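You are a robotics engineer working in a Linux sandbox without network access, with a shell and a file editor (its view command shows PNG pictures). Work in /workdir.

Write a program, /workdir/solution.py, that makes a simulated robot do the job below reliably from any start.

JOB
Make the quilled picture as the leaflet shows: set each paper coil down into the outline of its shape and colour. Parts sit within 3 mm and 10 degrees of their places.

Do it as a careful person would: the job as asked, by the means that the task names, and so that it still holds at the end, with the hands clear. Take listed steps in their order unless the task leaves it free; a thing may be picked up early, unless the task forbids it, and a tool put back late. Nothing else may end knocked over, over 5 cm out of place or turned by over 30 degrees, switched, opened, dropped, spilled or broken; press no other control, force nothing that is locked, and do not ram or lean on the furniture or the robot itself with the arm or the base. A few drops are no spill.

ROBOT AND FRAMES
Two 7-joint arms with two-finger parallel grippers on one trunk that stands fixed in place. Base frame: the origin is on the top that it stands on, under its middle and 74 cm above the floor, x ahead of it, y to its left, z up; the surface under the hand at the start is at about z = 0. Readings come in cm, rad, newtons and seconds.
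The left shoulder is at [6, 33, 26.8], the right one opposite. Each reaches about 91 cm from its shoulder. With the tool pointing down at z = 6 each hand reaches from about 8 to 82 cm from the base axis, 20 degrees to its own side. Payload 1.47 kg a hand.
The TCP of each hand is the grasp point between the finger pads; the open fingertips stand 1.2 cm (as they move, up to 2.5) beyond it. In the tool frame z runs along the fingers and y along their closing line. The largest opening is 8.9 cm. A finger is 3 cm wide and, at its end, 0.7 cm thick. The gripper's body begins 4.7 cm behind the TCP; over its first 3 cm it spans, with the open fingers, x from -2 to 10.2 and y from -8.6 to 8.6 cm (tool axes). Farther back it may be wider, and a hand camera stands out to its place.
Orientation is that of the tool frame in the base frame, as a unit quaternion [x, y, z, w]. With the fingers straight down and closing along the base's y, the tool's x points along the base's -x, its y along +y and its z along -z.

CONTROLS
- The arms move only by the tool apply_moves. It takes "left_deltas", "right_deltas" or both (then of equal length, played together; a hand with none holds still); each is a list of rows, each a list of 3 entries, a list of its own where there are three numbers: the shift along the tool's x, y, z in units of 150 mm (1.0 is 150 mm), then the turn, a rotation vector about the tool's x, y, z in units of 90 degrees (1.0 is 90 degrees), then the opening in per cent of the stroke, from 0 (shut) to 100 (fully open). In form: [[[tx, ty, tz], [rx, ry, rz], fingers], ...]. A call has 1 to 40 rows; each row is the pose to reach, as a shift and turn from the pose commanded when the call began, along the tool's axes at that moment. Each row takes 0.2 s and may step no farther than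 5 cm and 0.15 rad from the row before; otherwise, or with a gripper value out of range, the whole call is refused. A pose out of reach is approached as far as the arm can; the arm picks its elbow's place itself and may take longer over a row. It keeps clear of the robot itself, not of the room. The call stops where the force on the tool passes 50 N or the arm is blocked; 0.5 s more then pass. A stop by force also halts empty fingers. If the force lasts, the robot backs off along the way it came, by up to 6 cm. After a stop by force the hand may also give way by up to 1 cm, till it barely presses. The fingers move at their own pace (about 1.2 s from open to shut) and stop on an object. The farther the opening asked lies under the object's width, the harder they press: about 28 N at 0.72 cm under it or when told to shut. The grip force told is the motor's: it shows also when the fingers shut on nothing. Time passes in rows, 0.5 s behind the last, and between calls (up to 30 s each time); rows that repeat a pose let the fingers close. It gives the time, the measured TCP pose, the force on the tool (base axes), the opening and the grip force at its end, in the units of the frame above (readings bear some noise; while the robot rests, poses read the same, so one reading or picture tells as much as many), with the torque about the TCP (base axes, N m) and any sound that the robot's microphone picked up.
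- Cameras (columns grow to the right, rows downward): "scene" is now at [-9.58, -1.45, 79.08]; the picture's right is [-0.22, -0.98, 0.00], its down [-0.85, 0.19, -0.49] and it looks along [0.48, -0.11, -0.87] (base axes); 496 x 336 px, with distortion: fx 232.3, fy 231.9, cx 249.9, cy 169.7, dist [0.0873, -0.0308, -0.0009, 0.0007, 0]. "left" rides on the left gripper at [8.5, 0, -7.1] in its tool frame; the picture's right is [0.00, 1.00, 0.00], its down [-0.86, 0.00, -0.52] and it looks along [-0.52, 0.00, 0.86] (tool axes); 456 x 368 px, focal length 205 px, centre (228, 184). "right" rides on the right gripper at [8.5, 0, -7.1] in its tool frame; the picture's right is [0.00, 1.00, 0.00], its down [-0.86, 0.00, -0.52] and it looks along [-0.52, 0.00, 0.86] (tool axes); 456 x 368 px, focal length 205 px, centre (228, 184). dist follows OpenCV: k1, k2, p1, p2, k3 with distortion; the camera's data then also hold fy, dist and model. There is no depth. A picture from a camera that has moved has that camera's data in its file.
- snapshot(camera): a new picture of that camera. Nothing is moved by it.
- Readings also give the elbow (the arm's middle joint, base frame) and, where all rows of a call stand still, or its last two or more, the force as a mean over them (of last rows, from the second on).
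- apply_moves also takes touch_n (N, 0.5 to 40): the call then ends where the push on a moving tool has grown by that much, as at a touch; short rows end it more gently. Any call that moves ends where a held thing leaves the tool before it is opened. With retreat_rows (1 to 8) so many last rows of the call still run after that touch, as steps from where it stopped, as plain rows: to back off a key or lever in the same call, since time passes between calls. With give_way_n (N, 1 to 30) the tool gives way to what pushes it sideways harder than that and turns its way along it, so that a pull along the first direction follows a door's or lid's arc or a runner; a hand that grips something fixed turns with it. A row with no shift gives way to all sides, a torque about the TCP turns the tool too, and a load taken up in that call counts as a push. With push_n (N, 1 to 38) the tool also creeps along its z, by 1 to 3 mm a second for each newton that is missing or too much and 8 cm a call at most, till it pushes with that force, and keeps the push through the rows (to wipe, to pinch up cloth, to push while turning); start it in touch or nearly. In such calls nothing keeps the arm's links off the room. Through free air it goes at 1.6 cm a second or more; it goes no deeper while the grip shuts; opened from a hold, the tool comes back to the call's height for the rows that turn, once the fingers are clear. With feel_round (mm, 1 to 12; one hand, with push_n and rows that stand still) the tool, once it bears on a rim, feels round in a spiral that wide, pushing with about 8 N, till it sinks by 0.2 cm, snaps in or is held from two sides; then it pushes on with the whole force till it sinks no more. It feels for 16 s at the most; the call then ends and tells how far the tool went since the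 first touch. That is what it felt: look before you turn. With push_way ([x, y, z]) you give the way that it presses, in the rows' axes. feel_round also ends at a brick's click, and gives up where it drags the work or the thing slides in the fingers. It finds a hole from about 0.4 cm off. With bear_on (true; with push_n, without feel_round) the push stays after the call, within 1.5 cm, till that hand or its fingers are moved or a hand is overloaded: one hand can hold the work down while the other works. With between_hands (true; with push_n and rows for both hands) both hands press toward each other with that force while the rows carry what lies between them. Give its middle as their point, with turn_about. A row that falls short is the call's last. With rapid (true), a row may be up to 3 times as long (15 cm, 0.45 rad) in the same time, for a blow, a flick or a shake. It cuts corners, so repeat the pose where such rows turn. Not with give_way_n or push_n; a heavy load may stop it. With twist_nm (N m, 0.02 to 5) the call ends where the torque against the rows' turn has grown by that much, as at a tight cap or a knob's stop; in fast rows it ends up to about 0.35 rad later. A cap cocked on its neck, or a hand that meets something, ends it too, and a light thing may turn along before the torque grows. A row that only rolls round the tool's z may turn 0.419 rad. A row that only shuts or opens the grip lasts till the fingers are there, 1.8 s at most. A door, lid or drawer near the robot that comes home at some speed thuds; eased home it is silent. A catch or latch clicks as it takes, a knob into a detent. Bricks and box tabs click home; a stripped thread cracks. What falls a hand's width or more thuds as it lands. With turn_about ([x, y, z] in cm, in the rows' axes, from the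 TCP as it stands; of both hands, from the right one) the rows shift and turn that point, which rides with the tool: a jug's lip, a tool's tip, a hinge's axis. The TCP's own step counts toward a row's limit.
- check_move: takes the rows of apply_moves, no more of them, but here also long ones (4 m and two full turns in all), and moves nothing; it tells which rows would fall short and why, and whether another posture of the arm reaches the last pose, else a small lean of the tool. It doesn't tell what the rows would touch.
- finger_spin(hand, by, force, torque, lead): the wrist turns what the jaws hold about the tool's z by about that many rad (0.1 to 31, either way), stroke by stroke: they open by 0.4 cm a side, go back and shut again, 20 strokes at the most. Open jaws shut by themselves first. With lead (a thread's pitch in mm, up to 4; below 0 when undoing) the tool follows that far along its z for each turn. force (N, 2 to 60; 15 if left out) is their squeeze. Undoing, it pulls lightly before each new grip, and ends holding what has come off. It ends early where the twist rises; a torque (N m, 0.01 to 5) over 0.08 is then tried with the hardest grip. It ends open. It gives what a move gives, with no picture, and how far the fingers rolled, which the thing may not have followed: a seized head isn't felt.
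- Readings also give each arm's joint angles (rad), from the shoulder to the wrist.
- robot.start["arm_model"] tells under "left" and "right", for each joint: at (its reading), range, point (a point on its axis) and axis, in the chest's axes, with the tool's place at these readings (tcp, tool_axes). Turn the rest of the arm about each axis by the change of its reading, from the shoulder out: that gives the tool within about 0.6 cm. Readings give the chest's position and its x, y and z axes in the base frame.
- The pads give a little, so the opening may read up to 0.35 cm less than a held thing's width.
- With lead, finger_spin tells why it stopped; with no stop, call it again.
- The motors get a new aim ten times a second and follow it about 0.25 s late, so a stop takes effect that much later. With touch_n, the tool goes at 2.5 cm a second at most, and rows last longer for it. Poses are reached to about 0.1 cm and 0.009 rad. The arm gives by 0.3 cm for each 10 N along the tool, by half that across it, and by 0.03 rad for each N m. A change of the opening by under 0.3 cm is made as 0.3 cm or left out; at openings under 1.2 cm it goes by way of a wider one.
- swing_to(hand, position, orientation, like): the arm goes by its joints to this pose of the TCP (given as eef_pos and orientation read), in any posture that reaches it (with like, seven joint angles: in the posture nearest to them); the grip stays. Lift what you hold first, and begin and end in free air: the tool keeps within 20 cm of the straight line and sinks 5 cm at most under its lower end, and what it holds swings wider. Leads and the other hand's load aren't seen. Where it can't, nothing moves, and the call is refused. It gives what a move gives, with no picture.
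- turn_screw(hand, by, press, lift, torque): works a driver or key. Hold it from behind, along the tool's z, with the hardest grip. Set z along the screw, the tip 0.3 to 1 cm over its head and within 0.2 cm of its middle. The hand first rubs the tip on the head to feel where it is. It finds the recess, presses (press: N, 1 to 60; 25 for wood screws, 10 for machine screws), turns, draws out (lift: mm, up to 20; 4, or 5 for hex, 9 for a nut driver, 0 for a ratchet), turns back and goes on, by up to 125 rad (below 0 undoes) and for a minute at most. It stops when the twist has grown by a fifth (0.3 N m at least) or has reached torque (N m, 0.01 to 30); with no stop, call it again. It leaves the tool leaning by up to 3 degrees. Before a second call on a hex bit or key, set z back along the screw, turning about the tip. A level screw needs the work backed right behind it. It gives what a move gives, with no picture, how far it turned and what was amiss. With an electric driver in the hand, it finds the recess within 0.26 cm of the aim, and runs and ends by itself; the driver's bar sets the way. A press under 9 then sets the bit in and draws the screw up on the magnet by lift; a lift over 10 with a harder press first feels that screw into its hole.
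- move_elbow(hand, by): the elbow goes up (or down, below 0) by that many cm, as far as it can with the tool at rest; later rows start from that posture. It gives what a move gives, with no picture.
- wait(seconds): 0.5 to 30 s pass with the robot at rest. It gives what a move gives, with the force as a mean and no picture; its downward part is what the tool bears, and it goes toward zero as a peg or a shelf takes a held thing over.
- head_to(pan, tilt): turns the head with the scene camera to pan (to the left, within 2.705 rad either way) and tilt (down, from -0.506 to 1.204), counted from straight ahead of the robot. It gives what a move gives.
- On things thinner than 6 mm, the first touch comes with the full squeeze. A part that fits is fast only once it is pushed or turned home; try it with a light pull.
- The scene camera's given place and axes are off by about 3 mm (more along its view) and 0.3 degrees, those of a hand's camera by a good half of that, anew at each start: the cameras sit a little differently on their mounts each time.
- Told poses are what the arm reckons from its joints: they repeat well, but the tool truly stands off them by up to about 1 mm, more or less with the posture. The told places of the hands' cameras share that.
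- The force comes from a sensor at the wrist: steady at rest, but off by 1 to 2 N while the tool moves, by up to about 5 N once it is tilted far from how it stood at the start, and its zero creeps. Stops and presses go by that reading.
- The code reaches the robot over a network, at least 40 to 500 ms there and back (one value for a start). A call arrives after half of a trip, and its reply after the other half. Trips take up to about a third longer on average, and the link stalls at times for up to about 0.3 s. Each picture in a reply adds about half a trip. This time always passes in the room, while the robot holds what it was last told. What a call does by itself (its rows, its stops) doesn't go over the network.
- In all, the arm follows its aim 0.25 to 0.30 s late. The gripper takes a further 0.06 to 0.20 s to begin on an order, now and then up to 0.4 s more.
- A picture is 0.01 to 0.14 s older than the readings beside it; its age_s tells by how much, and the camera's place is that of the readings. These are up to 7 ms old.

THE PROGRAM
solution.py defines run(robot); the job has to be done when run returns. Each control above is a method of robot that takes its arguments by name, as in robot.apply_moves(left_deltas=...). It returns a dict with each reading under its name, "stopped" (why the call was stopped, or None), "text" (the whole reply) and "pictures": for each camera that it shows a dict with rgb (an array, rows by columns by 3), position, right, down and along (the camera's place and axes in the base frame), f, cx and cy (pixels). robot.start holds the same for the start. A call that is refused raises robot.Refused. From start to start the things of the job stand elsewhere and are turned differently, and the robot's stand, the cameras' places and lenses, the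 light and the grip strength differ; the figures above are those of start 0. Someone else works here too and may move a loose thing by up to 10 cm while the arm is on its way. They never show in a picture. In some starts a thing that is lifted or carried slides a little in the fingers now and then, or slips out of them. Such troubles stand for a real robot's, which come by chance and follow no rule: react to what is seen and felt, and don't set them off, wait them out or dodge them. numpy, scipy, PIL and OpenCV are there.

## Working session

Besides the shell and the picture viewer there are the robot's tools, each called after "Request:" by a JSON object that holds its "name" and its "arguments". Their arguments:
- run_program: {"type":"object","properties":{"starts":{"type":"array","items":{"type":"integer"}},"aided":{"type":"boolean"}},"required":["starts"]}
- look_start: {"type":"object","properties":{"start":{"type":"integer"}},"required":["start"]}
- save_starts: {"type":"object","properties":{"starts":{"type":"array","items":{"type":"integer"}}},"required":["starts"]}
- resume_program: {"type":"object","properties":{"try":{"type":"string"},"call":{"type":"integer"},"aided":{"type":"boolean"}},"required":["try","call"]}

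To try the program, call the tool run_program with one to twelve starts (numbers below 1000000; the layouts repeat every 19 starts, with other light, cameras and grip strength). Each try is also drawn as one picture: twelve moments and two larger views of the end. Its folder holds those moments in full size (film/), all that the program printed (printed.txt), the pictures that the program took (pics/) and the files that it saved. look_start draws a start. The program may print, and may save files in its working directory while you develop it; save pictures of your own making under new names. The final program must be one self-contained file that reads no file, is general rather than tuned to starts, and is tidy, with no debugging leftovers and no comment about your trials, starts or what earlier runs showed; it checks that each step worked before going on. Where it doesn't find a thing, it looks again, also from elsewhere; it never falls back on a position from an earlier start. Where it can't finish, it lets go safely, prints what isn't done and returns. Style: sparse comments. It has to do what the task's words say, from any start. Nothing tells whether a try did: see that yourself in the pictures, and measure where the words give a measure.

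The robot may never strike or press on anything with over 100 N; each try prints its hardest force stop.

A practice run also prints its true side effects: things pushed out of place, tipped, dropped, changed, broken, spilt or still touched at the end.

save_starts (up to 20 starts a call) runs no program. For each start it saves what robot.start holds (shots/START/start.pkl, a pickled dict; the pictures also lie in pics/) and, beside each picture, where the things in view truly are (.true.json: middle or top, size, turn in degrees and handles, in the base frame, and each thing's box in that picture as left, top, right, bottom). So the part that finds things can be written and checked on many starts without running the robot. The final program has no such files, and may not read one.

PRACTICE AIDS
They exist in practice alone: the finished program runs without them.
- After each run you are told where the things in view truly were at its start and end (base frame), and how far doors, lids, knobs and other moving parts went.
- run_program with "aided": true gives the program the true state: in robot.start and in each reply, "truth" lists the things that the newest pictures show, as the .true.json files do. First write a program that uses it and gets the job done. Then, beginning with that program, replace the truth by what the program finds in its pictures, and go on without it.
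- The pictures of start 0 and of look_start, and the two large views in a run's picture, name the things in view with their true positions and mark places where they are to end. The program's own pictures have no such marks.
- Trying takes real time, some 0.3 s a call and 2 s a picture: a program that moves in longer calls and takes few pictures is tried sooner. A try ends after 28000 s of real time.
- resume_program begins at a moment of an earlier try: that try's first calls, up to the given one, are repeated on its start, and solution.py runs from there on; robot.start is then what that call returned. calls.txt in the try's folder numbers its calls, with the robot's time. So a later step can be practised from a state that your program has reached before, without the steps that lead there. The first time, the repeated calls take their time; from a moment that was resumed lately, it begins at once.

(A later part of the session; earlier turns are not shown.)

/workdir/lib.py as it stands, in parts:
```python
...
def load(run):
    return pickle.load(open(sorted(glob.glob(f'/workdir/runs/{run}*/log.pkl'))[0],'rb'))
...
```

```bash
cd /workdir && cp -r src src_021 && cat dev_tail.py devlog.py exp4.py tr.sh f.sh
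```

```text
import time,re,traceback
def _trace(cls,name,fmt):
    f=getattr(cls,name)
    def g(self,*a,**k):
        t0=time.process_time(); r=f(self,*a,**k); m=fmt(self,r,*a,**k); dt=time.process_time()-t0
        if m: _say(f'{name} {m}')
        return r
    setattr(cls,name,g)
_LINES=[]
def _say(m,loud=False):
    s=f'[{len(ROBOT.log)-1} {ROBOT.t:.0f}s] {m}'; _LINES.append(s)
    if loud: print(s)
def _coils(T): return ' '.join(f'{c.colour[:2]}({c.pose[0,3]:.0f},{c.pose[1,3]:.0f})'+('L' if lean(c.pose)>.5 else '') for c in T.coils)
def _prep(j,r):
    T=j.table; s=f'board {T.board[:2,3]} {math.degrees(heading(T.board)):.1f} tray {T.tray[:2,3]} {math.degrees(heading(T.tray)):.1f} coils {len(T.coils)} '+_coils(T)
    ROBOT.cal={h.side:(h.white,h.correction) for h in j.hands}; ROBOT.cal['table']=(T.board,T.tray); pickle.dump(ROBOT.cal,open('cal.pkl','wb'))
    return s+''.join(f'\n    {h.side} {twist(h.correction)*10} {h.white}' for h in j.hands)
_trace(Job,'prepare',_prep)
_trace(Job,'grip',lambda j,r,g:f"{r} {g.hand.side} {g.coil.colour} at {g.coil.pose[:3,3]} tilt {math.degrees(lean(g.coil.pose)):.0f} sc {g.coil.score:.2f} cost {g.cost:.1f} lean {math.degrees(lean(g.tool)):.0f} turn {math.degrees(g.hand.turn(g.tool)):.0f} w {g.width:.2f}/{g.hand.width:.2f} F {g.hand.squeeze}"+(f" exact {g.hand.hold.exact} d {twist(inverse(g.hold)@g.hand.hold.pose)*10}" if r else ' FAILED'))
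_trace(Job,'set_down',lambda j,r,h:f"{h.side} {h.pose[:3,3]} lean {math.degrees(lean(h.pose)):.0f}")
_trace(Job,'search',lambda j,r,c:f"SEARCH {c} -> {_coils(j.table)}")
_trace(Job,'examine',lambda j,r,c,p:f"EXAMINE {c} {p}")
_trace(Table,'locate',lambda t,r,v,c,p:f"{c} "+(f"{r.pose[:3,3]} tilt {math.degrees(lean(r.pose)):.0f} yaw {math.degrees(heading(r.pose)):.0f} agree {r.score:.2f}" if r else 'NONE'))
_trace(Table,'vacant',lambda t,r,i,v:f"VACANT {i}" if r else '')
_trace(Job,'inspect',lambda j,r:f"filled {len(j.table.filled)}")
_trace(Job,'see_board',lambda j,r,h,v:'UNSEEN' if r is None and j.table.on_board(v.tool[:3,3],-1) else '')
_trace(Job,'still_holds',lambda j,r,h:'' if r else f"LOST {h.pose[:3,3]}")
_trace(Job,'insert',lambda j,r,h,g:f"{r} {h.hold.colour} dz {h.pose[2,3]-g[2,3]:.2f} at {g[:2,3]}"+('' if r else ' MISS'))
_trace(Job,'seated',lambda j,r,h,t:'' if r else 'NOT SEATED')
_trace(Job,'choose',lambda j,r,c,b:'' if r else 'NO GRASP '+' '.join(f'{x.colour} {x.pose[:3,3]}' for x in c))
_trace(Hand,'could_travel',lambda h,r,*a:'' if r else 'no '+ROBOT.log[-1][2]['text'][:200].replace('\n',' '))
_trace(Hand,'travel',lambda h,r,e:'' if r else f"SHORT {h.side} {e[:3,3]} {h.pose[:3,3]} {ROBOT.log[-1][2]['text'][:200]!r}")
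_disp=displacement
def displacement(a,b,c,T):
    s,m=_disp(a,b,c,T)
    if np.abs(s).max()>0.07 or m<0.5: _say(f'displacement {c} {s} {m:.2f}'+(' SLID' if np.abs(s).max()>0.07 or m<.25 else ''))
    return s,m
_run=run
def run(robot):
    global ROBOT
    ROBOT=Logged(robot); t0=time.process_time()
    try: _run(ROBOT)
    except Exception: _LINES.append(traceback.format_exc()); print('CRASH',traceback.format_exc()[-300:])
    finally:
        ROBOT.save(); press=''
        for i,(n,kw,r) in enumerate(ROBOT.log):
            if n=='swing_to': _LINES.append(f'[{i}] swing {kw["hand"]} like {np.round(kw["like"],2)} -> {r[kw["hand"]+"_joint angles"]} from {ROBOT.log[i-1][2].get(kw["hand"]+"_joint angles")}')
            m=re.search(r'hardest press[^\n]*',r.get('text',''))
            if m and m.group(0)!=press: press=m.group(0); _LINES.append(f'[{i}] PRESS {press[:160]}')
        cal=ROBOT.__dict__.get('cal'); el=[(-carry(inverse(cal['table'][1]),r[s+'_elbow'])[1],i) for i,(n,kw,r) in enumerate(ROBOT.log) for s in ('right',) if cal and s+'_elbow' in r]
        if el: _LINES.append(f'[0] elbow {max(el)}')
        open('trace.txt','w').write('\n'.join(_LINES)+'\n')
        keys=('FAILED','SEARCH','EXAMINE','LOST','MISS','NOT SEATED','NO GRASP','SHORT','SLID','set_down','] swing','PRESS','VACANT','UNSEEN','DROP','TOPPLE')
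        print({k:n for k in keys if (n:=sum(k in l for l in _LINES))},f'sim {ROBOT.t:.0f}s cpu {time.process_time()-t0:.0f}s calls {len(ROBOT.log)}')
import pickle
np.set_printoptions(precision=2,suppress=True,linewidth=200)
LIMIT=[1500]
class Logged:
    def __init__(s,robot): s._r=robot; s.start=robot.start; s.Refused=robot.Refused; s.log=[('start',{},robot.start)]; s.t=0
    def __getattr__(s,n):
        def f(**kw):
            if s.t>LIMIT[0]: LIMIT[0]=1e9; raise Stuck('time limit')
            try: r=getattr(s._r,n)(**kw)
            except s.Refused as e:
                _say(f'REFUSED {n} {e}',True); raise
            s.log.append((n,kw,r)); s.t=r.get('time',s.t)
            if r.get('stopped') and 'as was asked' not in str(r['stopped']): _say(f"STOP {n} {r['stopped']}",True)
            return r
        return f
    def save(s): pickle.dump(s.log,open('log.pkl','wb'))
_travel=Hand.travel; _DROPS={'rng':None,'n':0}
def _dropping(self,end):
    if _DROPS['rng'] is None: _DROPS['rng']=np.random.default_rng(int(abs(self.robot.start['left_eef_pos'][0]*1000+self.robot.start['right_eef_pos'][1]*77)))
    rng=_DROPS['rng']
    if self.hold and apart(self.pose,end)>5 and _DROPS['n']<8 and rng.random()<0.33:
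        _DROPS['n']+=1; poses=self.route(self.pose,end,False)
        if self.strain(self.joints,poses)<0 and len(poses)<40:
            k=min(len(poses)-1,int(len(poses)*rng.uniform(0.25,1.15))); rows=self.rows(poses+[poses[-1]]*3)[:40]
            for r in rows[k:]: r[2]=100*(self.width+0.9)/STROKE
            self.read(self.robot.apply_moves(**{self.side+'_deltas':rows})); self.set_opening(self.opening)
            _say(f'DROP {self.hold.colour} at {poses[k][:3,3]}')
    return _travel(self,end)
Hand.travel=_dropping
#!/bin/bash
# tr.sh run from to
grep -v "swing" runs/$1/trace.txt | tail -n +4 | awk -v a=${2:-0} -v b=${3:-99999} '{k=substr($1,2)+0; if(k>=a&&k<=b) print}' | sed -e 's/ exact True d.*//' -e 's/ tilt 0 / /' -e 's/ F [0-9.]*//' -e 's/  */ /g' | cut -c1-${W:-150}
f () 
{ 
    W=135 ./tr.sh $1 $2 $3 | grep -v "examine EX\|still_holds\|STOP\|cost [0-4]\.[0-9] lean 0 .*w [0-9.]*/[0-9.]*$\|insert True" | sed 's/ exact False d.*/ inexact/;s/ [0-9]*s\]/]/;s/ agree / /;s/ sc / /'
}
```

```bash
cd /workdir && W=170 ./tr.sh 021_start1 | grep -v "examine EX"; echo; W=170 ./tr.sh 021_start12 | grep -v "examine EX"
```

```text
[34 52s] grip True right purple at [ 45.38 -19.88 1.3 ] sc 0.96 cost 0.3 lean 0 turn -131 w 1.28/1.28
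[40 65s] set_down right [ 27.16 -18. 7.78] lean 54
[48 76s] locate purple [ 27.1 -22.14 1.32] yaw -0 agree 0.98
[55 84s] grip True right purple at [ 27.1 -22.14 1.32] sc 1.00 cost 0.2 lean 0 turn -27 w 1.28/1.28
[61 99s] set_down right [ 27.11 -18.04 7.73] lean 54
[67 107s] locate purple [ 27.11 -22.12 1.36] tilt 1 yaw 0 agree 0.98
[74 115s] grip True right purple at [ 27.11 -22.12 1.36] tilt 1 sc 1.00 cost 0.4 lean 0 turn -27 w 1.28/1.28
[80 130s] set_down right [ 27.08 -17.98 7.75] lean 54
[88 142s] locate purple [ 27.16 -22.16 1.33] yaw -0 agree 0.99
[95 150s] grip True right purple at [ 27.16 -22.16 1.33] sc 1.00 cost 0.1 lean 0 turn -27 w 1.28/1.28
[103 164s] set_down right [ 27.12 -17.98 7.72] lean 54
[111 175s] locate purple [ 27.09 -22.15 1.31] yaw -0 agree 0.98
[116 181s] grip True right pink at [ 31.69 -19.38 1.3 ] sc 0.93 cost 0.0 lean 0 turn 82 w 1.60/1.60
[122 193s] set_down right [ 28.61 -17.11 7.82] lean 54
[128 201s] locate pink [ 24.91 -15.09 1.31] yaw 65 agree 0.87
[133 209s] grip True right pink at [ 24.91 -15.09 1.31] sc 1.00 cost 0.3 lean 0 turn 21 w 1.60/1.60
[139 220s] set_down right [ 28.61 -17.01 7.78] lean 54
[145 228s] locate pink [ 24.91 -15.12 1.29] yaw 65 agree 0.89
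[150 236s] grip True right pink at [ 24.91 -15.12 1.29] sc 1.00 cost 0.1 lean 0 turn 22 w 1.60/1.60
[156 248s] set_down right [ 28.62 -17.07 7.76] lean 54
[164 259s] locate pink [ 24.96 -15.03 1.3 ] tilt 1 yaw 66 agree 0.92
[169 268s] grip True right pink at [ 24.96 -15.03 1.3 ] tilt 1 sc 1.00 cost 0.4 lean 0 turn 22 w 1.60/1.60
[175 279s] set_down right [ 28.69 -17.05 7.75] lean 54
[181 287s] locate pink [ 25. -15.17 1.34] yaw 66 agree 0.88
[187 296s] grip True left green at [38.91 26.51 1.3 ] sc 0.96 cost 0.0 lean 0 turn 89 w 1.80/1.80
[195 312s] set_down left [32.56 44.99 7.74] lean 54
[201 320s] locate green [32.51 42.08 1.46] tilt 3 yaw -179 agree 0.53
[206 327s] grip True left green at [32.51 42.08 1.46] tilt 3 sc 1.00 cost 2.1 lean 0 turn -18 w 1.80/1.60 exact False d [ 0.87 -0.29 -0.57 0.01 -0.01 -0.3 ]
[212 339s] set_down left [32.48 44.98 7.74] lean 53
[218 347s] locate green [32.63 40.51 1.43] tilt 89 yaw 0 agree 0.98
[223 354s] grip True left red at [32.16 33.8 1.3 ] sc 0.98 cost 0.0 lean 0 turn 103 w 1.68/1.67
[231 368s] set_down left [32.35 29.31 7.75] lean 54
[237 376s] locate red [28.71 31.39 1.29] tilt 88 yaw 83 agree 0.58
[244 384s] grip True left red at [28.71 31.39 1.29] tilt 88 sc 1.00 cost 2.0 lean 0 turn 0 w 1.68/1.67 exact False d [ 1.33 0.67 1.79 0.24 -0.06 -0.04]
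[252 400s] set_down left [39.51 28.97 7.82] lean 60
[260 411s] locate red [38.47 26.91 1.38] tilt 89 yaw -31 agree 0.99
[265 418s] grip True left yellow at [32.11 25.39 1.3 ] sc 0.91 cost 0.0 lean 0 turn 96 w 2.00/2.00
[271 431s] set_down left [32.46 31.04 7.76] lean 54
[277 439s] locate yellow [39.18 16.31 3.54] tilt 8 yaw 73 agree 0.64
[285 449s] locate yellow NONE
[292 457s] grip True left yellow at [30.08 27.25 1.3 ] sc 0.89 cost 0.0 lean 0 turn -17 w 2.00/2.00
[298 468s] set_down left [32.34 31.06 7.75] lean 54
[304 476s] locate yellow [39.17 16.17 3.48] tilt 11 yaw 75 agree 0.63
[312 487s] locate yellow NONE
[318 498s] grip True right blue at [ 37.54 -15.01 1.3 ] sc 0.96 cost 0.0 lean 0 turn -89 w 2.10/2.09
[324 510s] set_down right [ 34.82 -17.01 7.77] lean 54
[330 518s] locate blue NONE
[335 524s] grip True right blue at [ 32.56 -20.73 1.3 ] sc 0.95 cost 0.0 lean 0 turn 120 w 2.10/2.09
[341 535s] set_down right [ 34.83 -16.99 7.74] lean 54
[347 542s] locate blue NONE
[0] elbow (np.float64(55.0016423091075), 0)

[34 55s] grip True right purple at [ 42.61 -10.56 1.3 ] sc 0.91 cost 3.1 lean 0 turn 43 w 1.28/1.27
[40 67s] set_down right [25.35 -8.37 7.77] lean 54
[48 78s] locate purple [21.2 -7.77 1.3 ] tilt 1 yaw 89 agree 0.99
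[53 87s] grip True right purple at [21.2 -7.77 1.3 ] tilt 1 sc 1.00 cost 0.0 lean 0 turn 30 w 1.28/1.27
[59 103s] set_down right [25.37 -7.72 7.73] lean 54
[65 111s] locate purple [21.26 -7.8 1.31] yaw -90 agree 0.97
[70 119s] grip True right purple at [21.26 -7.8 1.31] sc 1.00 cost 0.1 lean 0 turn 31 w 1.28/1.27
[76 131s] set_down right [25.37 -7.78 7.79] lean 54
[82 139s] locate purple [21.14 -7.73 1.34] tilt 1 yaw -90 agree 0.97
[87 148s] grip True right purple at [21.14 -7.73 1.34] tilt 1 sc 1.00 cost 0.2 lean 0 turn 31 w 1.28/1.27
[93 163s] set_down right [25.39 -7.8 7.72] lean 54
[99 171s] locate purple [21.21 -7.78 1.34] yaw -91 agree 0.99
[108 182s] grip True right pink at [ 26.76 -19.27 1.3 ] sc 0.98 cost 0.0 lean 0 turn 76 w 1.60/1.61
[114 194s] set_down right [ 24.84 -15.58 7.75] lean 54
[120 203s] locate pink [ 21.15 -13.45 1.24] tilt 1 yaw 65 agree 0.91
[127 211s] grip True right pink at [ 21.15 -13.45 1.24] tilt 1 sc 1.00 cost 0.2 lean 0 turn 13 w 1.60/1.61
[133 223s] set_down right [ 24.89 -15.46 7.77] lean 54
[139 231s] locate pink [ 21.15 -13.4 1.3 ] tilt 2 yaw 65 agree 0.88
[146 240s] grip True right pink at [ 21.15 -13.4 1.3 ] tilt 2 sc 1.00 cost 0.3 lean 0 turn 13 w 1.60/1.61
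[152 252s] set_down right [ 24.81 -15.47 7.75] lean 54
[158 260s] locate pink [ 21.06 -13.52 1.29] tilt 1 yaw 65 agree 0.87
[165 269s] grip True right pink at [ 21.06 -13.52 1.29] tilt 1 sc 1.00 cost 0.2 lean 0 turn 13 w 1.60/1.61
[171 281s] set_down right [ 24.76 -15.5 7.71] lean 54
[177 289s] locate pink [ 22.08 -14.37 1.37] tilt 90 yaw 47 agree 0.99
[183 300s] grip True left green at [32.76 24.02 1.3 ] sc 0.96 cost 0.0 lean 0 turn 38 w 1.80/1.80
[189 311s] set_down left [32.91 34.19 7.81] lean 54
[195 319s] locate green NONE
[200 327s] grip True left green at [30.7 37.98 1.3 ] sc 0.97 cost 0.0 lean 0 turn 17 w 1.80/1.80
[208 342s] set_down left [28.13 45.26 7.73] lean 54
[214 351s] locate green [28.18 40.91 1.33] tilt 1 yaw -180 agree 0.98
[221 363s] grip True left red at [27.19 33.98 1.3 ] sc 0.96 cost 0.1 lean 4 turn -3 w 1.68/1.67 exact False d [ 0.63 0.07 -0.04 -0. 0. 0. ]
[227 378s] set_down left [31.47 31.33 7.8 ] lean 54
[233 385s] locate red NONE
[240 393s] grip True left red at [29.11 34.9 1.3 ] sc 0.98 cost 0.0 lean 0 turn 100 w 1.68/1.67
[246 410s] set_down left [31.3 31.08 7.82] lean 54
[252 418s] locate red [29.06 34.81 1.35] tilt 1 yaw 11 agree 0.99
[261 429s] grip True left yellow at [27.06 25.73 1.3 ] sc 0.93 cost 0.0 lean 0 turn 103 w 2.00/2.01
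[267 442s] set_down left [40.41 46.04 7.8 ] lean 54
[273 450s] locate yellow NONE
[278 456s] grip True left yellow at [38.57 41.99 1.3 ] sc 1.00 cost 0.0 lean 0 turn -41 w 2.00/2.01
[284 468s] set_down left [28.32 25.15 7.73] lean 54
[290 477s] locate yellow NONE
[298 490s] grip True right blue at [ 36.77 -13.55 1.3 ] sc 0.93 cost 0.6 lean 0 turn -47 w 2.10/2.08
[304 502s] set_down right [ 31.46 -15.57 7.79] lean 54
[312 512s] locate blue [ 28.81 -19.02 1.29] tilt 1 yaw -34 agree 0.94
[317 519s] grip True right blue at [ 28.81 -19.02 1.29] tilt 1 sc 1.00 cost 0.9 lean 0 turn 115 w 2.10/2.08
[323 532s] set_down right [ 29.55 -16.87 7.79] lean 54
[329 539s] locate blue NONE
[0] elbow (np.float64(49.19066925656515), 98)
```

```bash
cd /workdir && cat lib.py | head -80; python3 - <<'E'
import pickle,numpy as np
np.set_printoptions(precision=2,suppress=True,linewidth=200)
L=pickle.load(open('runs/021_start1/log.pkl','rb'))
for i in range(32,50):
    n,kw,r=L[i]
    t=[x for x in r.get('truth',[]) if 'purple' in str(x.get('name'))] if isinstance(r.get('truth'),list) else r.get('truth')
    print(i,n,{k:(len(v) if isinstance(v,list) else v) for k,v in kw.items()},r.get('right_eef_pos'),r.get('right_gripper_width'),r.get('right_grip_force'),r.get('right_ft_force'),r.get('stopped'),str(t)[:300])
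E
```

```text
import pickle, json, glob, sys, os
for _f in sorted(glob.glob('/workdir/'+os.environ.get('SRC','src')+'/[a-z]_*.py')): exec(compile(open(_f).read(),_f,'exec'))
np.set_printoptions(precision=3,suppress=True,linewidth=160)
def save(n,im): cv2.imwrite('/workdir/v/'+n+'.png',np.clip(im,0,255).astype(np.uint8)[...,::-1])
def crop(view,centre,half=45,k=4,gain=170):
    c=np.round(centre).astype(int); im=cv2.copyMakeBorder(view.image,200,200,200,200,0)[c[1]-half+200:c[1]+half+200,c[0]-half+200:c[0]+half+200]
    im=np.ascontiguousarray(np.clip(cv2.resize(np.clip(im,0,9)**0.75,None,fx=k,fy=k,interpolation=cv2.INTER_CUBIC)*gain,0,255).astype(np.uint8))
    def dots(px,col):
        for p in px: cv2.circle(im,tuple(np.round((p-c+half+0.5)*k-0.5).astype(int)),1,col,-1)
    return im,dots
def grid(ims,n):
    ims=list(ims)
    while len(ims)%n: ims.append(ims[0]*0)
    return np.vstack([np.hstack(ims[i:i+n]) for i in range(0,len(ims),n)])
def truth(s):
    T={}
    for c in ['scene','left','right']:
        for t in json.load(open(f'/workdir/shots/{s}/pics/000_{c}.true.json'))['things']: T[(t['name'],tuple(t['centre']))]=t
    return list(T.values())
def true_pose(t):
    c=t['name'].split()[0]; K=KINDS[c]
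    return c,flat(*t['centre'],math.radians(t['yaw']))@rigid(((K.length-K.width)/2 if K.form in ('petal','wing') else 0,0,0))
def load(run):
    return pickle.load(open(sorted(glob.glob(f'/workdir/runs/{run}*/log.pkl'))[0],'rb'))
def shots(L,side=None):
    w={'left':8.87,'right':8.87}
    for i,(n,kw,r) in enumerate(L):
        for s in w: w[s]=r.get(s+'_gripper_width',w[s])
        if n=='snapshot' and kw['camera']!='scene' and side in (None,kw['camera']): yield i,kw['camera'],r['pictures'][kw['camera']],w[kw['camera']]
class End(BaseException): pass
class Replay:
    class Refused(Exception): pass
    def __init__(s,L,stop=None): s.L=L; s.k=0; s.start=L[0][2]; s.stop=stop or len(L)-1
    def __getattr__(s,n):
        def f(**kw):
            if s.k>=s.stop: raise End('stop')
            if s.L[s.k+1][0]!=n: raise End(f'diverged at {s.k+1}: {n} vs {s.L[s.k+1][0]}')
            s.k+=1; return s.L[s.k][2]
        return f
def replay(run,stop=None):
    L=load(run); r=Replay(L,stop); j=Job(r)
    try: j.make_picture()
    except End as e: print('end:',e,r.k)
    except ZeroDivisionError: print('zero',r.k)
    return j,L
def view_at(j,L,i):
    side=L[i][1]['camera']; h=j.hands[side=='right']
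    w=[r[side+'_gripper_width'] for n,k,r in L[:i+1] if side+'_gripper_width' in r][-1]
    return View(L[i][2]['pictures'][side],h.white,h.correction,w)
def show(v,name,coils=(),k=2):
    im=np.ascontiguousarray(np.clip(cv2.resize(np.clip(v.image,0,9)**0.75,None,fx=k,fy=k,interpolation=cv2.INTER_CUBIC)*120,0,255).astype(np.uint8))
    for c in coils:
        px=v.project(c.solid); cv2.polylines(im,[cv2.convexHull(np.round((px+.5)*k-.5).astype(np.int32))],True,(255,255,255),1)
    if name: save(name,im)
    return im
def hovers():
    out=[]
    for r in pickle.load(open('/workdir/hover.pkl','rb')):
        v=View.__new__(View); v.__dict__.update(r['view']); v.raw=v.raw.astype(np.float32); v.image=v.raw/np.float32(v.white); out.append(dict(r,view=v))
    return out
def pack(v):
    d=dict(v.__dict__); d['white']=np.median(v.raw/np.maximum(v.image,1e-6),axis=(0,1)); d['raw']=v.raw.astype(np.uint8); d['image']=None; d['fits']={}; return d
def unpack(d):
    v=View.__new__(View); v.__dict__.update(d); v.fits={}; v.raw=v.raw.astype(np.float32); v.image=v.raw/np.float32(v.white); return v
def pack_table(T): return dict(board=T.board,tray=T.tray,filled=set(T.filled),coils=[{k:v for k,v in c.__dict__.items() if k!='view'} for c in T.coils])
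def unpack_table(d):
    T=Table(d['board'],d['tray']); T.filled=set(d['filled'])
    for c in d['coils']: x=Coil(c['colour'],c['pose']); x.__dict__.update(c); T.coils.append(x)
    return T
def truth_at(L,k,back=6):
    T={}
    for n,kw,r in L[max(0,k-back):k+1]:
        for t in r.get('truth',[]) or []:
            if n=='snapshot': T[(t['name'],tuple(np.round(t['centre'])))]=t
    return list(T.values())
32 apply_moves {'right_deltas': 6, 'touch_n': 6} [45.36, -19.78, 3.83] 2.36 0.2 [0.1, -0.1, -0.3] None [{'name': 'purple oval coil', 'centre': [45.3, -19.8, 1.3], 'size': [3.4, 1.3, 1.6], 'yaw': 68.0, 'tilt': 0, 'foot_top_z': [0.5, 2.1]}]
33 apply_moves {'right_deltas': 1} [45.36, -19.78, 3.85] 1.28 16.1 [0.0, 0.0, -0.2] None [{'name': 'purple oval coil', 'centre': [45.4, -19.8, 1.3], 'size': [3.4, 1.3, 1.6], 'yaw': 68.0, 'tilt': 1, 'foot_top_z': [0.5, 2.1]}]
34 snapshot {'camera': 'right'} None None None None None [{'name': 'purple oval coil', 'centre': [45.4, -19.8, 1.3], 'size': [3.4, 1.3, 1.6], 'yaw': 68.0, 'tilt': 1, 'foot_top_z': [0.5, 2.1]}]
35 check_move {'right_deltas': 7} None None None None None [{'name': 'purple oval coil', 'centre': [45.4, -19.8, 1.3], 'size': [3.4, 1.3, 1.6], 'yaw': 68.0, 'tilt': 1, 'foot_top_z': [0.5, 2.1]}]
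36 apply_moves {'right_deltas': 22, 'rapid': False} [27.14, -19.16, 7.87] 1.28 16.1 [0.3, -1.9, -1.1] None [{'name': 'purple oval coil', 'centre': [27.1, -21.2, 6.4], 'size': [3.4, 1.3, 1.6], 'yaw': -180.0, 'tilt': 53, 'foot_top_z': [5.4, 7.4]}]
37 snapshot {'camera': 'right'} None None None None None [{'name': 'purple oval coil', 'centre': [27.1, -21.2, 6.4], 'size': [3.4, 1.3, 1.6], 'yaw': -180.0, 'tilt': 53, 'foot_top_z': [5.3, 7.4]}]
38 apply_moves {'right_deltas': 16, 'touch_n': 4} [27.09, -19.31, 3.15] 1.28 15.9 [0.3, -1.8, -0.5] stopped in row 15 (right hand): the force on the tool changed by as much as was asked; the commanded pose now lies on the row's line, as far along as the tool got [{'name': 'purple oval coil', 'centre': [27.1, -21.3, 1.6], 'size': [3.4, 1.3, 1.6], 'yaw': -180.0, 'tilt': 53, 'foot_top_z': [0.6, 2.7]}]
39 apply_moves {'right_deltas': 1} [27.09, -19.31, 3.19] 1.48 0.2 [0.2, -2.2, 1.3] None [{'name': 'purple oval coil', 'centre': [27.0, -22.0, 1.3], 'size': [3.4, 1.3, 1.6], 'yaw': 179.0, 'tilt': 0, 'foot_top_z': [0.5, 2.1]}]
40 apply_moves {'right_deltas': 6} [27.11, -17.88, 7.79] 1.51 0.0 [0.2, -1.8, -1.3] None [{'name': 'purple oval coil', 'centre': [27.0, -22.0, 1.3], 'size': [3.4, 1.3, 1.6], 'yaw': 179.0, 'tilt': 0, 'foot_top_z': [0.5, 2.1]}]
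41 apply_moves {'right_deltas': 8, 'rapid': True} [27.11, -21.27, 9.45] 7.07 0.0 [0.1, -0.1, -0.3] None [{'name': 'purple oval coil', 'centre': [27.0, -22.0, 1.3], 'size': [3.4, 1.3, 1.6], 'yaw': 179.0, 'tilt': 0, 'foot_top_z': [0.5, 2.1]}]
42 snapshot {'camera': 'right'} None None None None None [{'name': 'purple oval coil', 'centre': [27.0, -22.0, 1.3], 'size': [3.4, 1.3, 1.6], 'yaw': 179.0, 'tilt': 0, 'foot_top_z': [0.5, 2.1]}]
43 apply_moves {'right_deltas': 9, 'rapid': True} [27.05, -21.24, 9.53] 7.07 0.0 [0.1, 0.0, -0.3] None [{'name': 'purple oval coil', 'centre': [27.0, -22.0, 1.3], 'size': [3.4, 1.3, 1.6], 'yaw': 179.0, 'tilt': 0, 'foot_top_z': [0.5, 2.1]}]
44 snapshot {'camera': 'right'} None None None None None [{'name': 'purple oval coil', 'centre': [27.0, -22.0, 1.3], 'size': [3.4, 1.3, 1.6], 'yaw': 179.0, 'tilt': 0, 'foot_top_z': [0.5, 2.1]}]
45 apply_moves {'right_deltas': 3} [28.83, -20.3, 12.49] 7.07 0.1 [0.2, -0.1, -0.5] None [{'name': 'purple oval coil', 'centre': [27.0, -22.0, 1.3], 'size': [3.4, 1.3, 1.6], 'yaw': 179.0, 'tilt': 0, 'foot_top_z': [0.5, 2.1]}]
46 swing_to {'hand': 'right', 'position': 3, 'like': 7, 'orientation': 4} [28.91, -20.39, 12.47] 7.07 0.1 [0.0, 0.0, -0.3] None [{'name': 'purple oval coil', 'centre': [27.0, -22.0, 1.3], 'size': [3.4, 1.3, 1.6], 'yaw': 179.0, 'tilt': 0, 'foot_top_z': [0.5, 2.1]}]
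47 apply_moves {'right_deltas': 9, 'rapid': True} [27.08, -21.33, 9.54] 7.07 0.1 [-0.2, 0.0, -0.3] None [{'name': 'purple oval coil', 'centre': [27.0, -22.0, 1.3], 'size': [3.4, 1.3, 1.6], 'yaw': 179.0, 'tilt': 0, 'foot_top_z': [0.5, 2.1]}]
48 snapshot {'camera': 'right'} None None None None None [{'name': 'purple oval coil', 'centre': [27.0, -22.0, 1.3], 'size': [3.4, 1.3, 1.6], 'yaw': 179.0, 'tilt': 0, 'foot_top_z': [0.5, 2.1]}]
49 check_move {'right_deltas': 7} None None None None None [{'name': 'purple oval coil', 'centre': [27.0, -22.0, 1.3], 'size': [3.4, 1.3, 1.6], 'yaw': 179.0, 'tilt': 0, 'foot_top_z': [0.5, 2.1]}]
```

```bash
cd /workdir && cat src/c_spot.py src/d_table.py
```

```text
GRAIN_CELL = 0.05


def resting_poses(colour, lying):
    """The ways in which a coil can rest on a level surface at z = 0."""
    form, length, width, _ = KINDS[colour]
    pointed = form in ('petal', 'wing')
    if lying:
        slope = math.asin(width / (2 * length - width)) if pointed else 0.0
        rest = rigid((0, 0, width / 2), (0, -slope, 0)) @ rigid(turn=(np.pi / 2, 0, 0))
    else:
        rest = rigid((0, 0, COIL_HEIGHT / 2))
    span = 360 if pointed else 1 if form == 'round' and not lying else 180
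    return [flat(0, 0, 0, math.radians(degrees)) @ rest for degrees in range(0, span, 15)]


def match_shape(view, colour, evidence, foot, poses):
    """Slides the coil's image in each pose over the evidence round a foot point; gives the pose that covers most."""
    centre = view.project(foot + (0, 0, COIL_HEIGHT / 2))
    scale = view.f / max(3.0, (foot - view.camera[:3, 3]) @ view.camera[:3, 2])
    half = int(scale * (0.5 * KINDS[colour].length + 1.3)) + 2
    slack = int(scale * 1.6) + 2
    corner = np.round(centre).astype(int) - half
    size = 2 * (half + slack) + 1
    patch = cv2.warpAffine(evidence, np.float32([[1, 0, slack - corner[0]], [0, 1, slack - corner[1]]]), (size, size))
    best = (None, -np.inf)
    for pose in poses:
        T = rigid(foot - np.r_[carry(pose, prism(colour).mean(0))[:2], 0]) @ pose
        template = view.paint(np.zeros((2 * half + 1,) * 2, np.float32), [carry(T, prism(colour))], corner)
        _, score, _, place = cv2.minMaxLoc(cv2.matchTemplate(patch, template, cv2.TM_CCORR))
        if score > best[1]:
            T[:3, 3] = view.ground(view.project(T[:3, 3]) + np.array(place) - slack, T[2, 3])[0]
            best = (T, score)
    return best[0]


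def coverage(view, colour, T, evidence, hidden):
    """Share of a coil's image that is in sight, and how much more its colour shows inside that image than round it."""
    inside = view.paint(np.zeros(hidden.shape, np.uint8), [carry(T, prism(colour))])
    area = cv2.contourArea(cv2.convexHull(view.project(carry(T, prism(colour))).astype(np.float32)))
    kernel = np.ones((3, 3), np.uint8)
    ring = (cv2.dilate(inside, kernel, iterations=4) > cv2.dilate(inside, kernel)) & (hidden == 0)
    core = (cv2.erode(inside, kernel) > 0) & (hidden == 0)
    if core.sum() < 4 or ring.sum() < 4:
        return 0.0, 0.0
    seen = min(1.0, (inside > hidden).sum() / area)
    return seen, float((evidence[core] > -0.3).mean() - (evidence[ring] > 0.4).mean())


def spot_coils(view, colour, hidden, floor):
    """Poses and scores of this colour's coils; floor gives the surface's height at a place, or None if none can lie there."""
    evidence = np.where(hidden > 0, 0, view.evidence(colour)).astype(np.float32)
    blobs = cv2.morphologyEx((evidence > 0.35).astype(np.uint8), cv2.MORPH_OPEN, np.ones((2, 2), np.uint8))
    count, _, stats, centres = cv2.connectedComponentsWithStats(blobs)
    found, taken = [], np.zeros_like(hidden)
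    for k in sorted(range(1, count), key=lambda k: -stats[k, cv2.CC_STAT_AREA])[:12]:
        foot = view.ground(centres[k], MAT_Z + COIL_HEIGHT / 2)[0]
        distance = np.linalg.norm(foot - view.camera[:3, 3])
        area = stats[k, cv2.CC_STAT_AREA] * (distance / view.f) ** 2
        if floor(foot) is None or taken[tuple(np.round(centres[k][::-1]).astype(int))] or not 0.7 < area < 40:
            continue
        z = floor(foot)
        foot = view.ground(centres[k], z + COIL_HEIGHT / 2)[0] - (0, 0, COIL_HEIGHT / 2)
        best = (None, 0.0)
        for lying in (False, True) if distance < 25 else (False,):
            T = match_shape(view, colour, evidence, foot, resting_poses(colour, lying))
            agree = 0.7
            if distance < 45:
                T, agree = fit_coil([view], colour, T, LEVEL, reaches=(3, 1.5, 1.5))
            seen, contrast = coverage(view, colour, T, evidence, hidden)
            score = min(seen / 0.6, 1.0) * contrast * (0.5 + 0.5 * agree) - 0.05 * lying
            if score > best[1]:
                best = (T, score)
            if score > 0.9:
                break
        if best[1] > 0.45:
            found.append(best)
            view.paint(taken, [carry(best[0], prism(colour))])
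    return found


def overlap(views, maps, solid):
    """The evidence summed over a solid's image in all the views."""
    total = 0.0
    for view, evidence in zip(views, maps):
        pixels = view.project(solid)
        (u0, v0), (u1, v1) = np.clip([pixels.min(0), pixels.max(0) + 2], 0, evidence.shape[::-1]).astype(int)
        if u1 > u0 and v1 > v0:
            patch = evidence[v0:v1, u0:u1]
            total += float((view.paint(np.zeros_like(patch), [solid], (u0, v0)) * patch).sum())
    return total


def locate_coil(views, maps, colour, around, floor):
    """The pose, tilted in any way, whose image best covers the evidence in several views; and how well, up to 1."""
    maps = [np.pad(evidence[1:-1, 1:-1], 1) for evidence in maps]
    steps = np.arange(-12, 12.1, 0.3)
    places = np.stack(np.meshgrid(around[0] + steps, around[1] + steps, np.arange(0.8, 5.5, 0.4)), -1)
    votes = sum(view.sample(view.project(places), cv2.blur(evidence, (13, 13))) for view, evidence in zip(views, maps))
    centre = places[np.unravel_index(votes.argmax(), votes.shape)]
    ground = floor(centre)
    if ground is None or votes.max() < 0.1 * len(views):
        return None, 0.0
    middle = prism(colour).mean(0) * 0.5
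    scale = sum(np.linalg.norm(centre - view.camera[:3, 3]) ** -2 * view.f ** 2 for view in views)

    def merit(T):
        solid = carry(T, prism(colour) - middle)
        return overlap(views, maps, solid) / scale - max(0.0, ground - solid[:, 2].min())

    def climb(T, count, reach):
        best = merit(T)
        for size in np.geomspace(reach, reach / 4, count):
            trial = nudged(T, size * random.normal(size=6) * (random.random(6) < 0.6))
            best, T = max((best, T), (merit(trial), trial), key=lambda option: option[0])
        return T
    random = np.random.default_rng(0)
    poses = [flat(*centre, spin) @ rigid(turn=(tilt, 0, 0)) @ flat(0, 0, 0, yaw - spin)
             for tilt in np.radians([0, 30, 60, 90]) for spin in np.radians(np.arange(0, 360 if tilt else 1, 30))
             for yaw in np.radians(np.arange(0, 1 if KINDS[colour].form == 'round' else 360, 30))]
    for keep, count, reach in ((24, 40, 0.3), (6, 150, 0.2), (2, 200, 0.08)):
        poses = [climb(T, count, reach) for T in sorted(poses, key=merit)[-keep:]]
    T = max(poses, key=merit) @ rigid(-middle)
    if T[2, 2] < 0:
        T = T @ rigid(turn=(np.pi, 0, 0))
    solid = carry(T, prism(colour))
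    return T, overlap(views, maps, solid) / max(1.0, overlap(views, [np.ones_like(m) for m in maps], solid))


def grain(view, colour, T, margin):
    """The fine lines on a coil's top face, drawn in the coil's frame and evened out against the light."""
    _, length, width, _ = KINDS[colour]
    middle = T @ rigid((contour(colour)[0][:, 0].max() - length / 2, 0, 0))
    top, _ = view.top_view(middle, (length / 2 + margin, width / 2 + margin), GRAIN_CELL, COIL_HEIGHT / 2)
    shade = np.log(top.sum(-1) + 0.08)
    lines = cv2.GaussianBlur(shade, (0, 0), 0.55) - cv2.GaussianBlur(shade, (0, 0), 1.1)
    return (lines / np.sqrt(cv2.GaussianBlur(lines ** 2, (0, 0), 4) + 0.01 ** 2)).astype(np.float32)


def displacement(before, after, colour, T):
    """How far a coil's top shows shifted from one picture to the next, and how well it is recognised there."""
    sample, field = grain(before, colour, T, 0.0), grain(after, colour, T, 0.8)
    ring = contour(colour, -0.05)[0][:, :2]
    ring = (ring - (ring.min(0) + ring.max(0)) / 2) / GRAIN_CELL + (np.array(sample.shape[::-1]) - 1) / 2
    face = cv2.fillConvexPoly(np.zeros_like(sample), np.round(ring).astype(np.int32), 1)
    energy = cv2.matchTemplate(field ** 2, face, cv2.TM_CCORR) * (sample ** 2 * face).sum()
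    match = cv2.matchTemplate(field, sample * face, cv2.TM_CCORR) / np.sqrt(np.maximum(energy, 1e-6))
    _, score, _, place = cv2.minMaxLoc(match)
    return GRAIN_CELL * (np.array(place) - (np.array(match.shape[::-1]) - 1) / 2), score
# ---------------------------------------------------------------- what lies where

KINDRED = (('brown', 'orange', 'red', 'pink'), ('purple', 'blue'))


class Coil:
    def __init__(self, colour, pose, distance=0.0, score=1.0):
        self.colour, self.pose, self.distance, self.score = colour, pose, distance, score
        self.examined, self.failed, self.view = False, [], None

    def doubt(self):
        self.examined, self.distance, self.score = False, 0.0, 0.1

    @property
    def lying(self):
        return lean(self.pose) > 0.8

    @property
    def solid(self):
        return carry(self.pose, prism(self.colour))


class Obstacle:
    """An upright convex block round some points."""

    def __init__(self, points, owner=None):
        ring = cv2.convexHull(points[:, :2].astype(np.float32))[:, 0].astype(float)
        ring = cv2.approxPolyDP(ring.astype(np.float32), 0.02, True)[:, 0].astype(float)
        sides = unit(np.roll(ring, -1, 0) - ring)
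        self.normals = np.c_[sides[:, 1], -sides[:, 0]]
        self.offsets = (self.normals * ring).sum(1)
        self.top, self.owner = points[:, 2].max(), owner

    def gap(self, points):
        """Least clearance of the points; heights are known better than places, so they count double."""
        beside = (points[:, :2] @ self.normals.T - self.offsets).max(1)
        return float(np.maximum(beside, 2 * (points[:, 2] - self.top)).min())


def border(size, width, z0, z1):
    x, y = np.array(size) / 2
    return [box(-x, -x + width, -y, y, z0, z1), box(x - width, x, -y, y, z0, z1),
            box(-x, x, -y, -y + width, z0, z1), box(-x, x, y - width, y, z0, z1)]


class Table:
    def __init__(self, board, tray):
        self.board, self.tray = board, tray
        self.coils, self.filled = [], set()

    def empty_outlines(self, colour):
        return [i for i, outline in enumerate(OUTLINES) if outline[0] == colour and i not in self.filled]

    def seated(self):
        return [Coil(OUTLINES[i][0], self.board @ seat(i)) for i in self.filled]

    def solids(self, but=None):
        return [coil.solid for coil in self.seated() + self.coils if coil is not but]

    def screen(self, view, held):
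        """Mask of what hides the board's rims and frame."""
        ends = [(carry(coil.pose, contour(coil.colour)[0]), coil.pose[2, 3] + COIL_HEIGHT / 2) for coil in self.seated()]
        tops = [np.vstack([at_height(ring, RIM_Z), at_height(ring, z)]) for ring, z in ends]
        return np.maximum(view.cover([coil.solid for coil in self.coils] + held, 3), view.cover(tops, 1))

    def on_board(self, point, margin=0.0):
        return bool((np.abs(carry(inverse(self.board), point)[:2]) < np.array(BOARD_SIZE) / 2 + margin).all())

    def in_tray(self, point, margin=0.0):
        return bool((np.abs(carry(inverse(self.tray), point)[:2]) < np.array(TRAY_SIZE) / 2 + margin).all())

    def floor(self, point):
        if self.overhang(np.array([[point[0], point[1], 0.0]])) > 0 or point[0] < -5 or not self.in_tray(point, 30):
            return None
        return CANVAS_Z if self.on_board(point) else MAT_Z if self.in_tray(point, 0.3) else 0.0

    def overhang(self, points):
        """How far the points reach into the space kept for the leaflet, which leans back behind the tray, or the wall."""
        x, y, z = carry(inverse(self.tray), points).T
        limit = np.minimum(TRAY_SIZE[0] / 2 + 2.4 + 0.47 * z + 2 * np.maximum(np.abs(y) - 30, 0), 32)
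        return float((x - limit).max())

    def obstacles(self):
        x, y = np.array(BOARD_SIZE) / 2
        outer = np.array(TRAY_SIZE) + 2 * TRAY_RIM_WIDTH
        blocks = [Obstacle(carry(self.board, box(-x, x, -y, y, 0, RIM_Z))), Obstacle(box(-200, 200, -200, 200, -1, 0)),
                  Obstacle(carry(self.tray, box(-outer[0] / 2, outer[0] / 2, -outer[1] / 2, outer[1] / 2, 0, MAT_Z)))]
        blocks += [Obstacle(carry(self.tray, b)) for b in border(outer, TRAY_RIM_WIDTH, 0, TRAY_RIM_Z)]
        return blocks + [Obstacle(coil.solid, coil) for coil in self.seated() + self.coils]

    def hollow(self, index, grow):
        ring = carry(self.board @ seat(index), contour(OUTLINES[index][0], grow)[0])
        return np.vstack([at_height(ring, CANVAS_Z), at_height(ring, RIM_Z)])

    def hollows(self, colour, grow):
        """Empty outlines whose floor may be taken for this colour."""
        kin = next((group for group in KINDRED if colour in group), [colour])
        return [self.hollow(i, grow) for other in kin for i in self.empty_outlines(other)]

    def lookalikes(self, colour):
        """Seated coils, and the frame, if they have about this colour."""
        parts = [coil.solid for coil in self.seated() if coil.colour == colour]
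        if colour in ('brown', 'orange', 'red'):
            parts += [carry(self.board, b) for b in border(np.add(BOARD_SIZE, 0.2), FRAME_WIDTH + 0.2, MAT_Z, RIM_Z + 0.1)]
        return parts

    def update(self, view, held=()):
        """Takes the loose coils of a picture into the list, and strikes those whose place it shows to be bare."""
        eye = view.camera[:3, 3]
        for colour in KINDS:
            if not self.empty_outlines(colour):
                self.coils = [coil for coil in self.coils if coil.colour != colour]
                continue
            known = [coil.solid for coil in self.seated() + [coil for coil in self.coils if coil.examined]]
            alike = self.lookalikes(colour) + self.hollows(colour, 0.3) + list(held)
            hidden = view.cover(alike + known, 1)
            unseen = [coil for coil in self.coils if coil.colour == colour and not coil.examined]
            for pose, score in spot_coils(view, colour, hidden, self.floor):
                distance = float(np.linalg.norm(pose[:3, 3] - eye))
                coil = min(unseen, key=lambda coil: apart(coil.pose, pose), default=None)
                if coil is None or apart(coil.pose, pose) > 2.5:
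                    self.coils.append(Coil(colour, pose, distance, score))
                    continue
                unseen.remove(coil)
                coil.view = view
                better = distance / score ** 2 < 1.3 * coil.distance / coil.score ** 2
                if better or apart(coil.pose, pose) > 0.05 * distance / score:
                    coil.pose, coil.distance, coil.score = pose, distance, score
            for coil in unseen:
                if np.linalg.norm(coil.pose[:3, 3] - eye) < max(22.0, coil.distance):
                    others = view.cover(alike + self.solids(coil), 1)
                    seen, contrast = coverage(view, colour, coil.pose, view.evidence(colour), others)
                    if seen > 0.6 and contrast < 0.3:
                        self.coils.remove(coil)

    def doubtful(self, coil):
        """Whether a close look has shown the coil other than standing plainly beside the board."""
        odd = coil.score < 0.68 or lean(coil.pose) > 0.1 or self.on_board(coil.pose[:3, 3])
        return odd and not coil.examined and coil.distance < 25

    def locate(self, views, colour, around):
        """Lists a coil that lies near a point, however it has come to rest; gives it, or None."""
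        earlier = [coil for coil in self.coils
                   if coil.colour == colour and self.doubtful(coil) and apart(coil.pose, rigid(around)) < 12]
        self.coils = [coil for coil in self.coils if coil not in earlier]
        alike = self.lookalikes(colour) + [coil.solid for coil in self.coils if coil.colour == colour]
        maps = []
        for view in views:
            evidence = view.evidence(colour).astype(np.float32)
            evidence = np.where(view.cover(self.solids(), 0) > 0, np.maximum(evidence, 0), evidence)
            evidence = np.where(view.cover(self.hollows(colour, 0.05), 1) > 0, np.minimum(evidence, 0.3 * evidence), evidence)
            maps.append(np.where(view.cover(alike, 1) > 0, 0, evidence))
        pose, score = locate_coil(views, maps, colour, around, self.floor)
        if score < 0.1:
            return None
        pose, agree = fit_coil(views, colour, pose, FREE, alike, reaches=(2, 1.5, 1.5))
        for rest in [self.board @ seat(index) for index in self.empty_outlines(colour)]:
            if apart(rest, pose) < 0.5 and pose[2, 3] < rest[2, 3] + 0.5:
                pose = rest
        coil = Coil(colour, pose, 0.0, agree)
        coil.examined, coil.failed = True, sum((old.failed for old in earlier), [])
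        self.coils.append(coil)
        return coil

    def vacant(self, index, views):
        """Whether the views show that no coil stands up out of an outline."""
        colour, rest = OUTLINES[index][0], self.board @ seat(index)
        others = [coil.solid for coil in self.seated() + self.coils if apart(coil.pose, rest) > 0.1]
        shown = np.concatenate([view.evidence(colour)[
            view.paint(np.zeros_like(view.hand), [carry(rest, prism(colour))])
            > view.cover(others + [self.hollow(index, 0.0)], 1)] for view in views])
        return len(shown) > 40 and (shown > 0.2).mean() < 0.08
```

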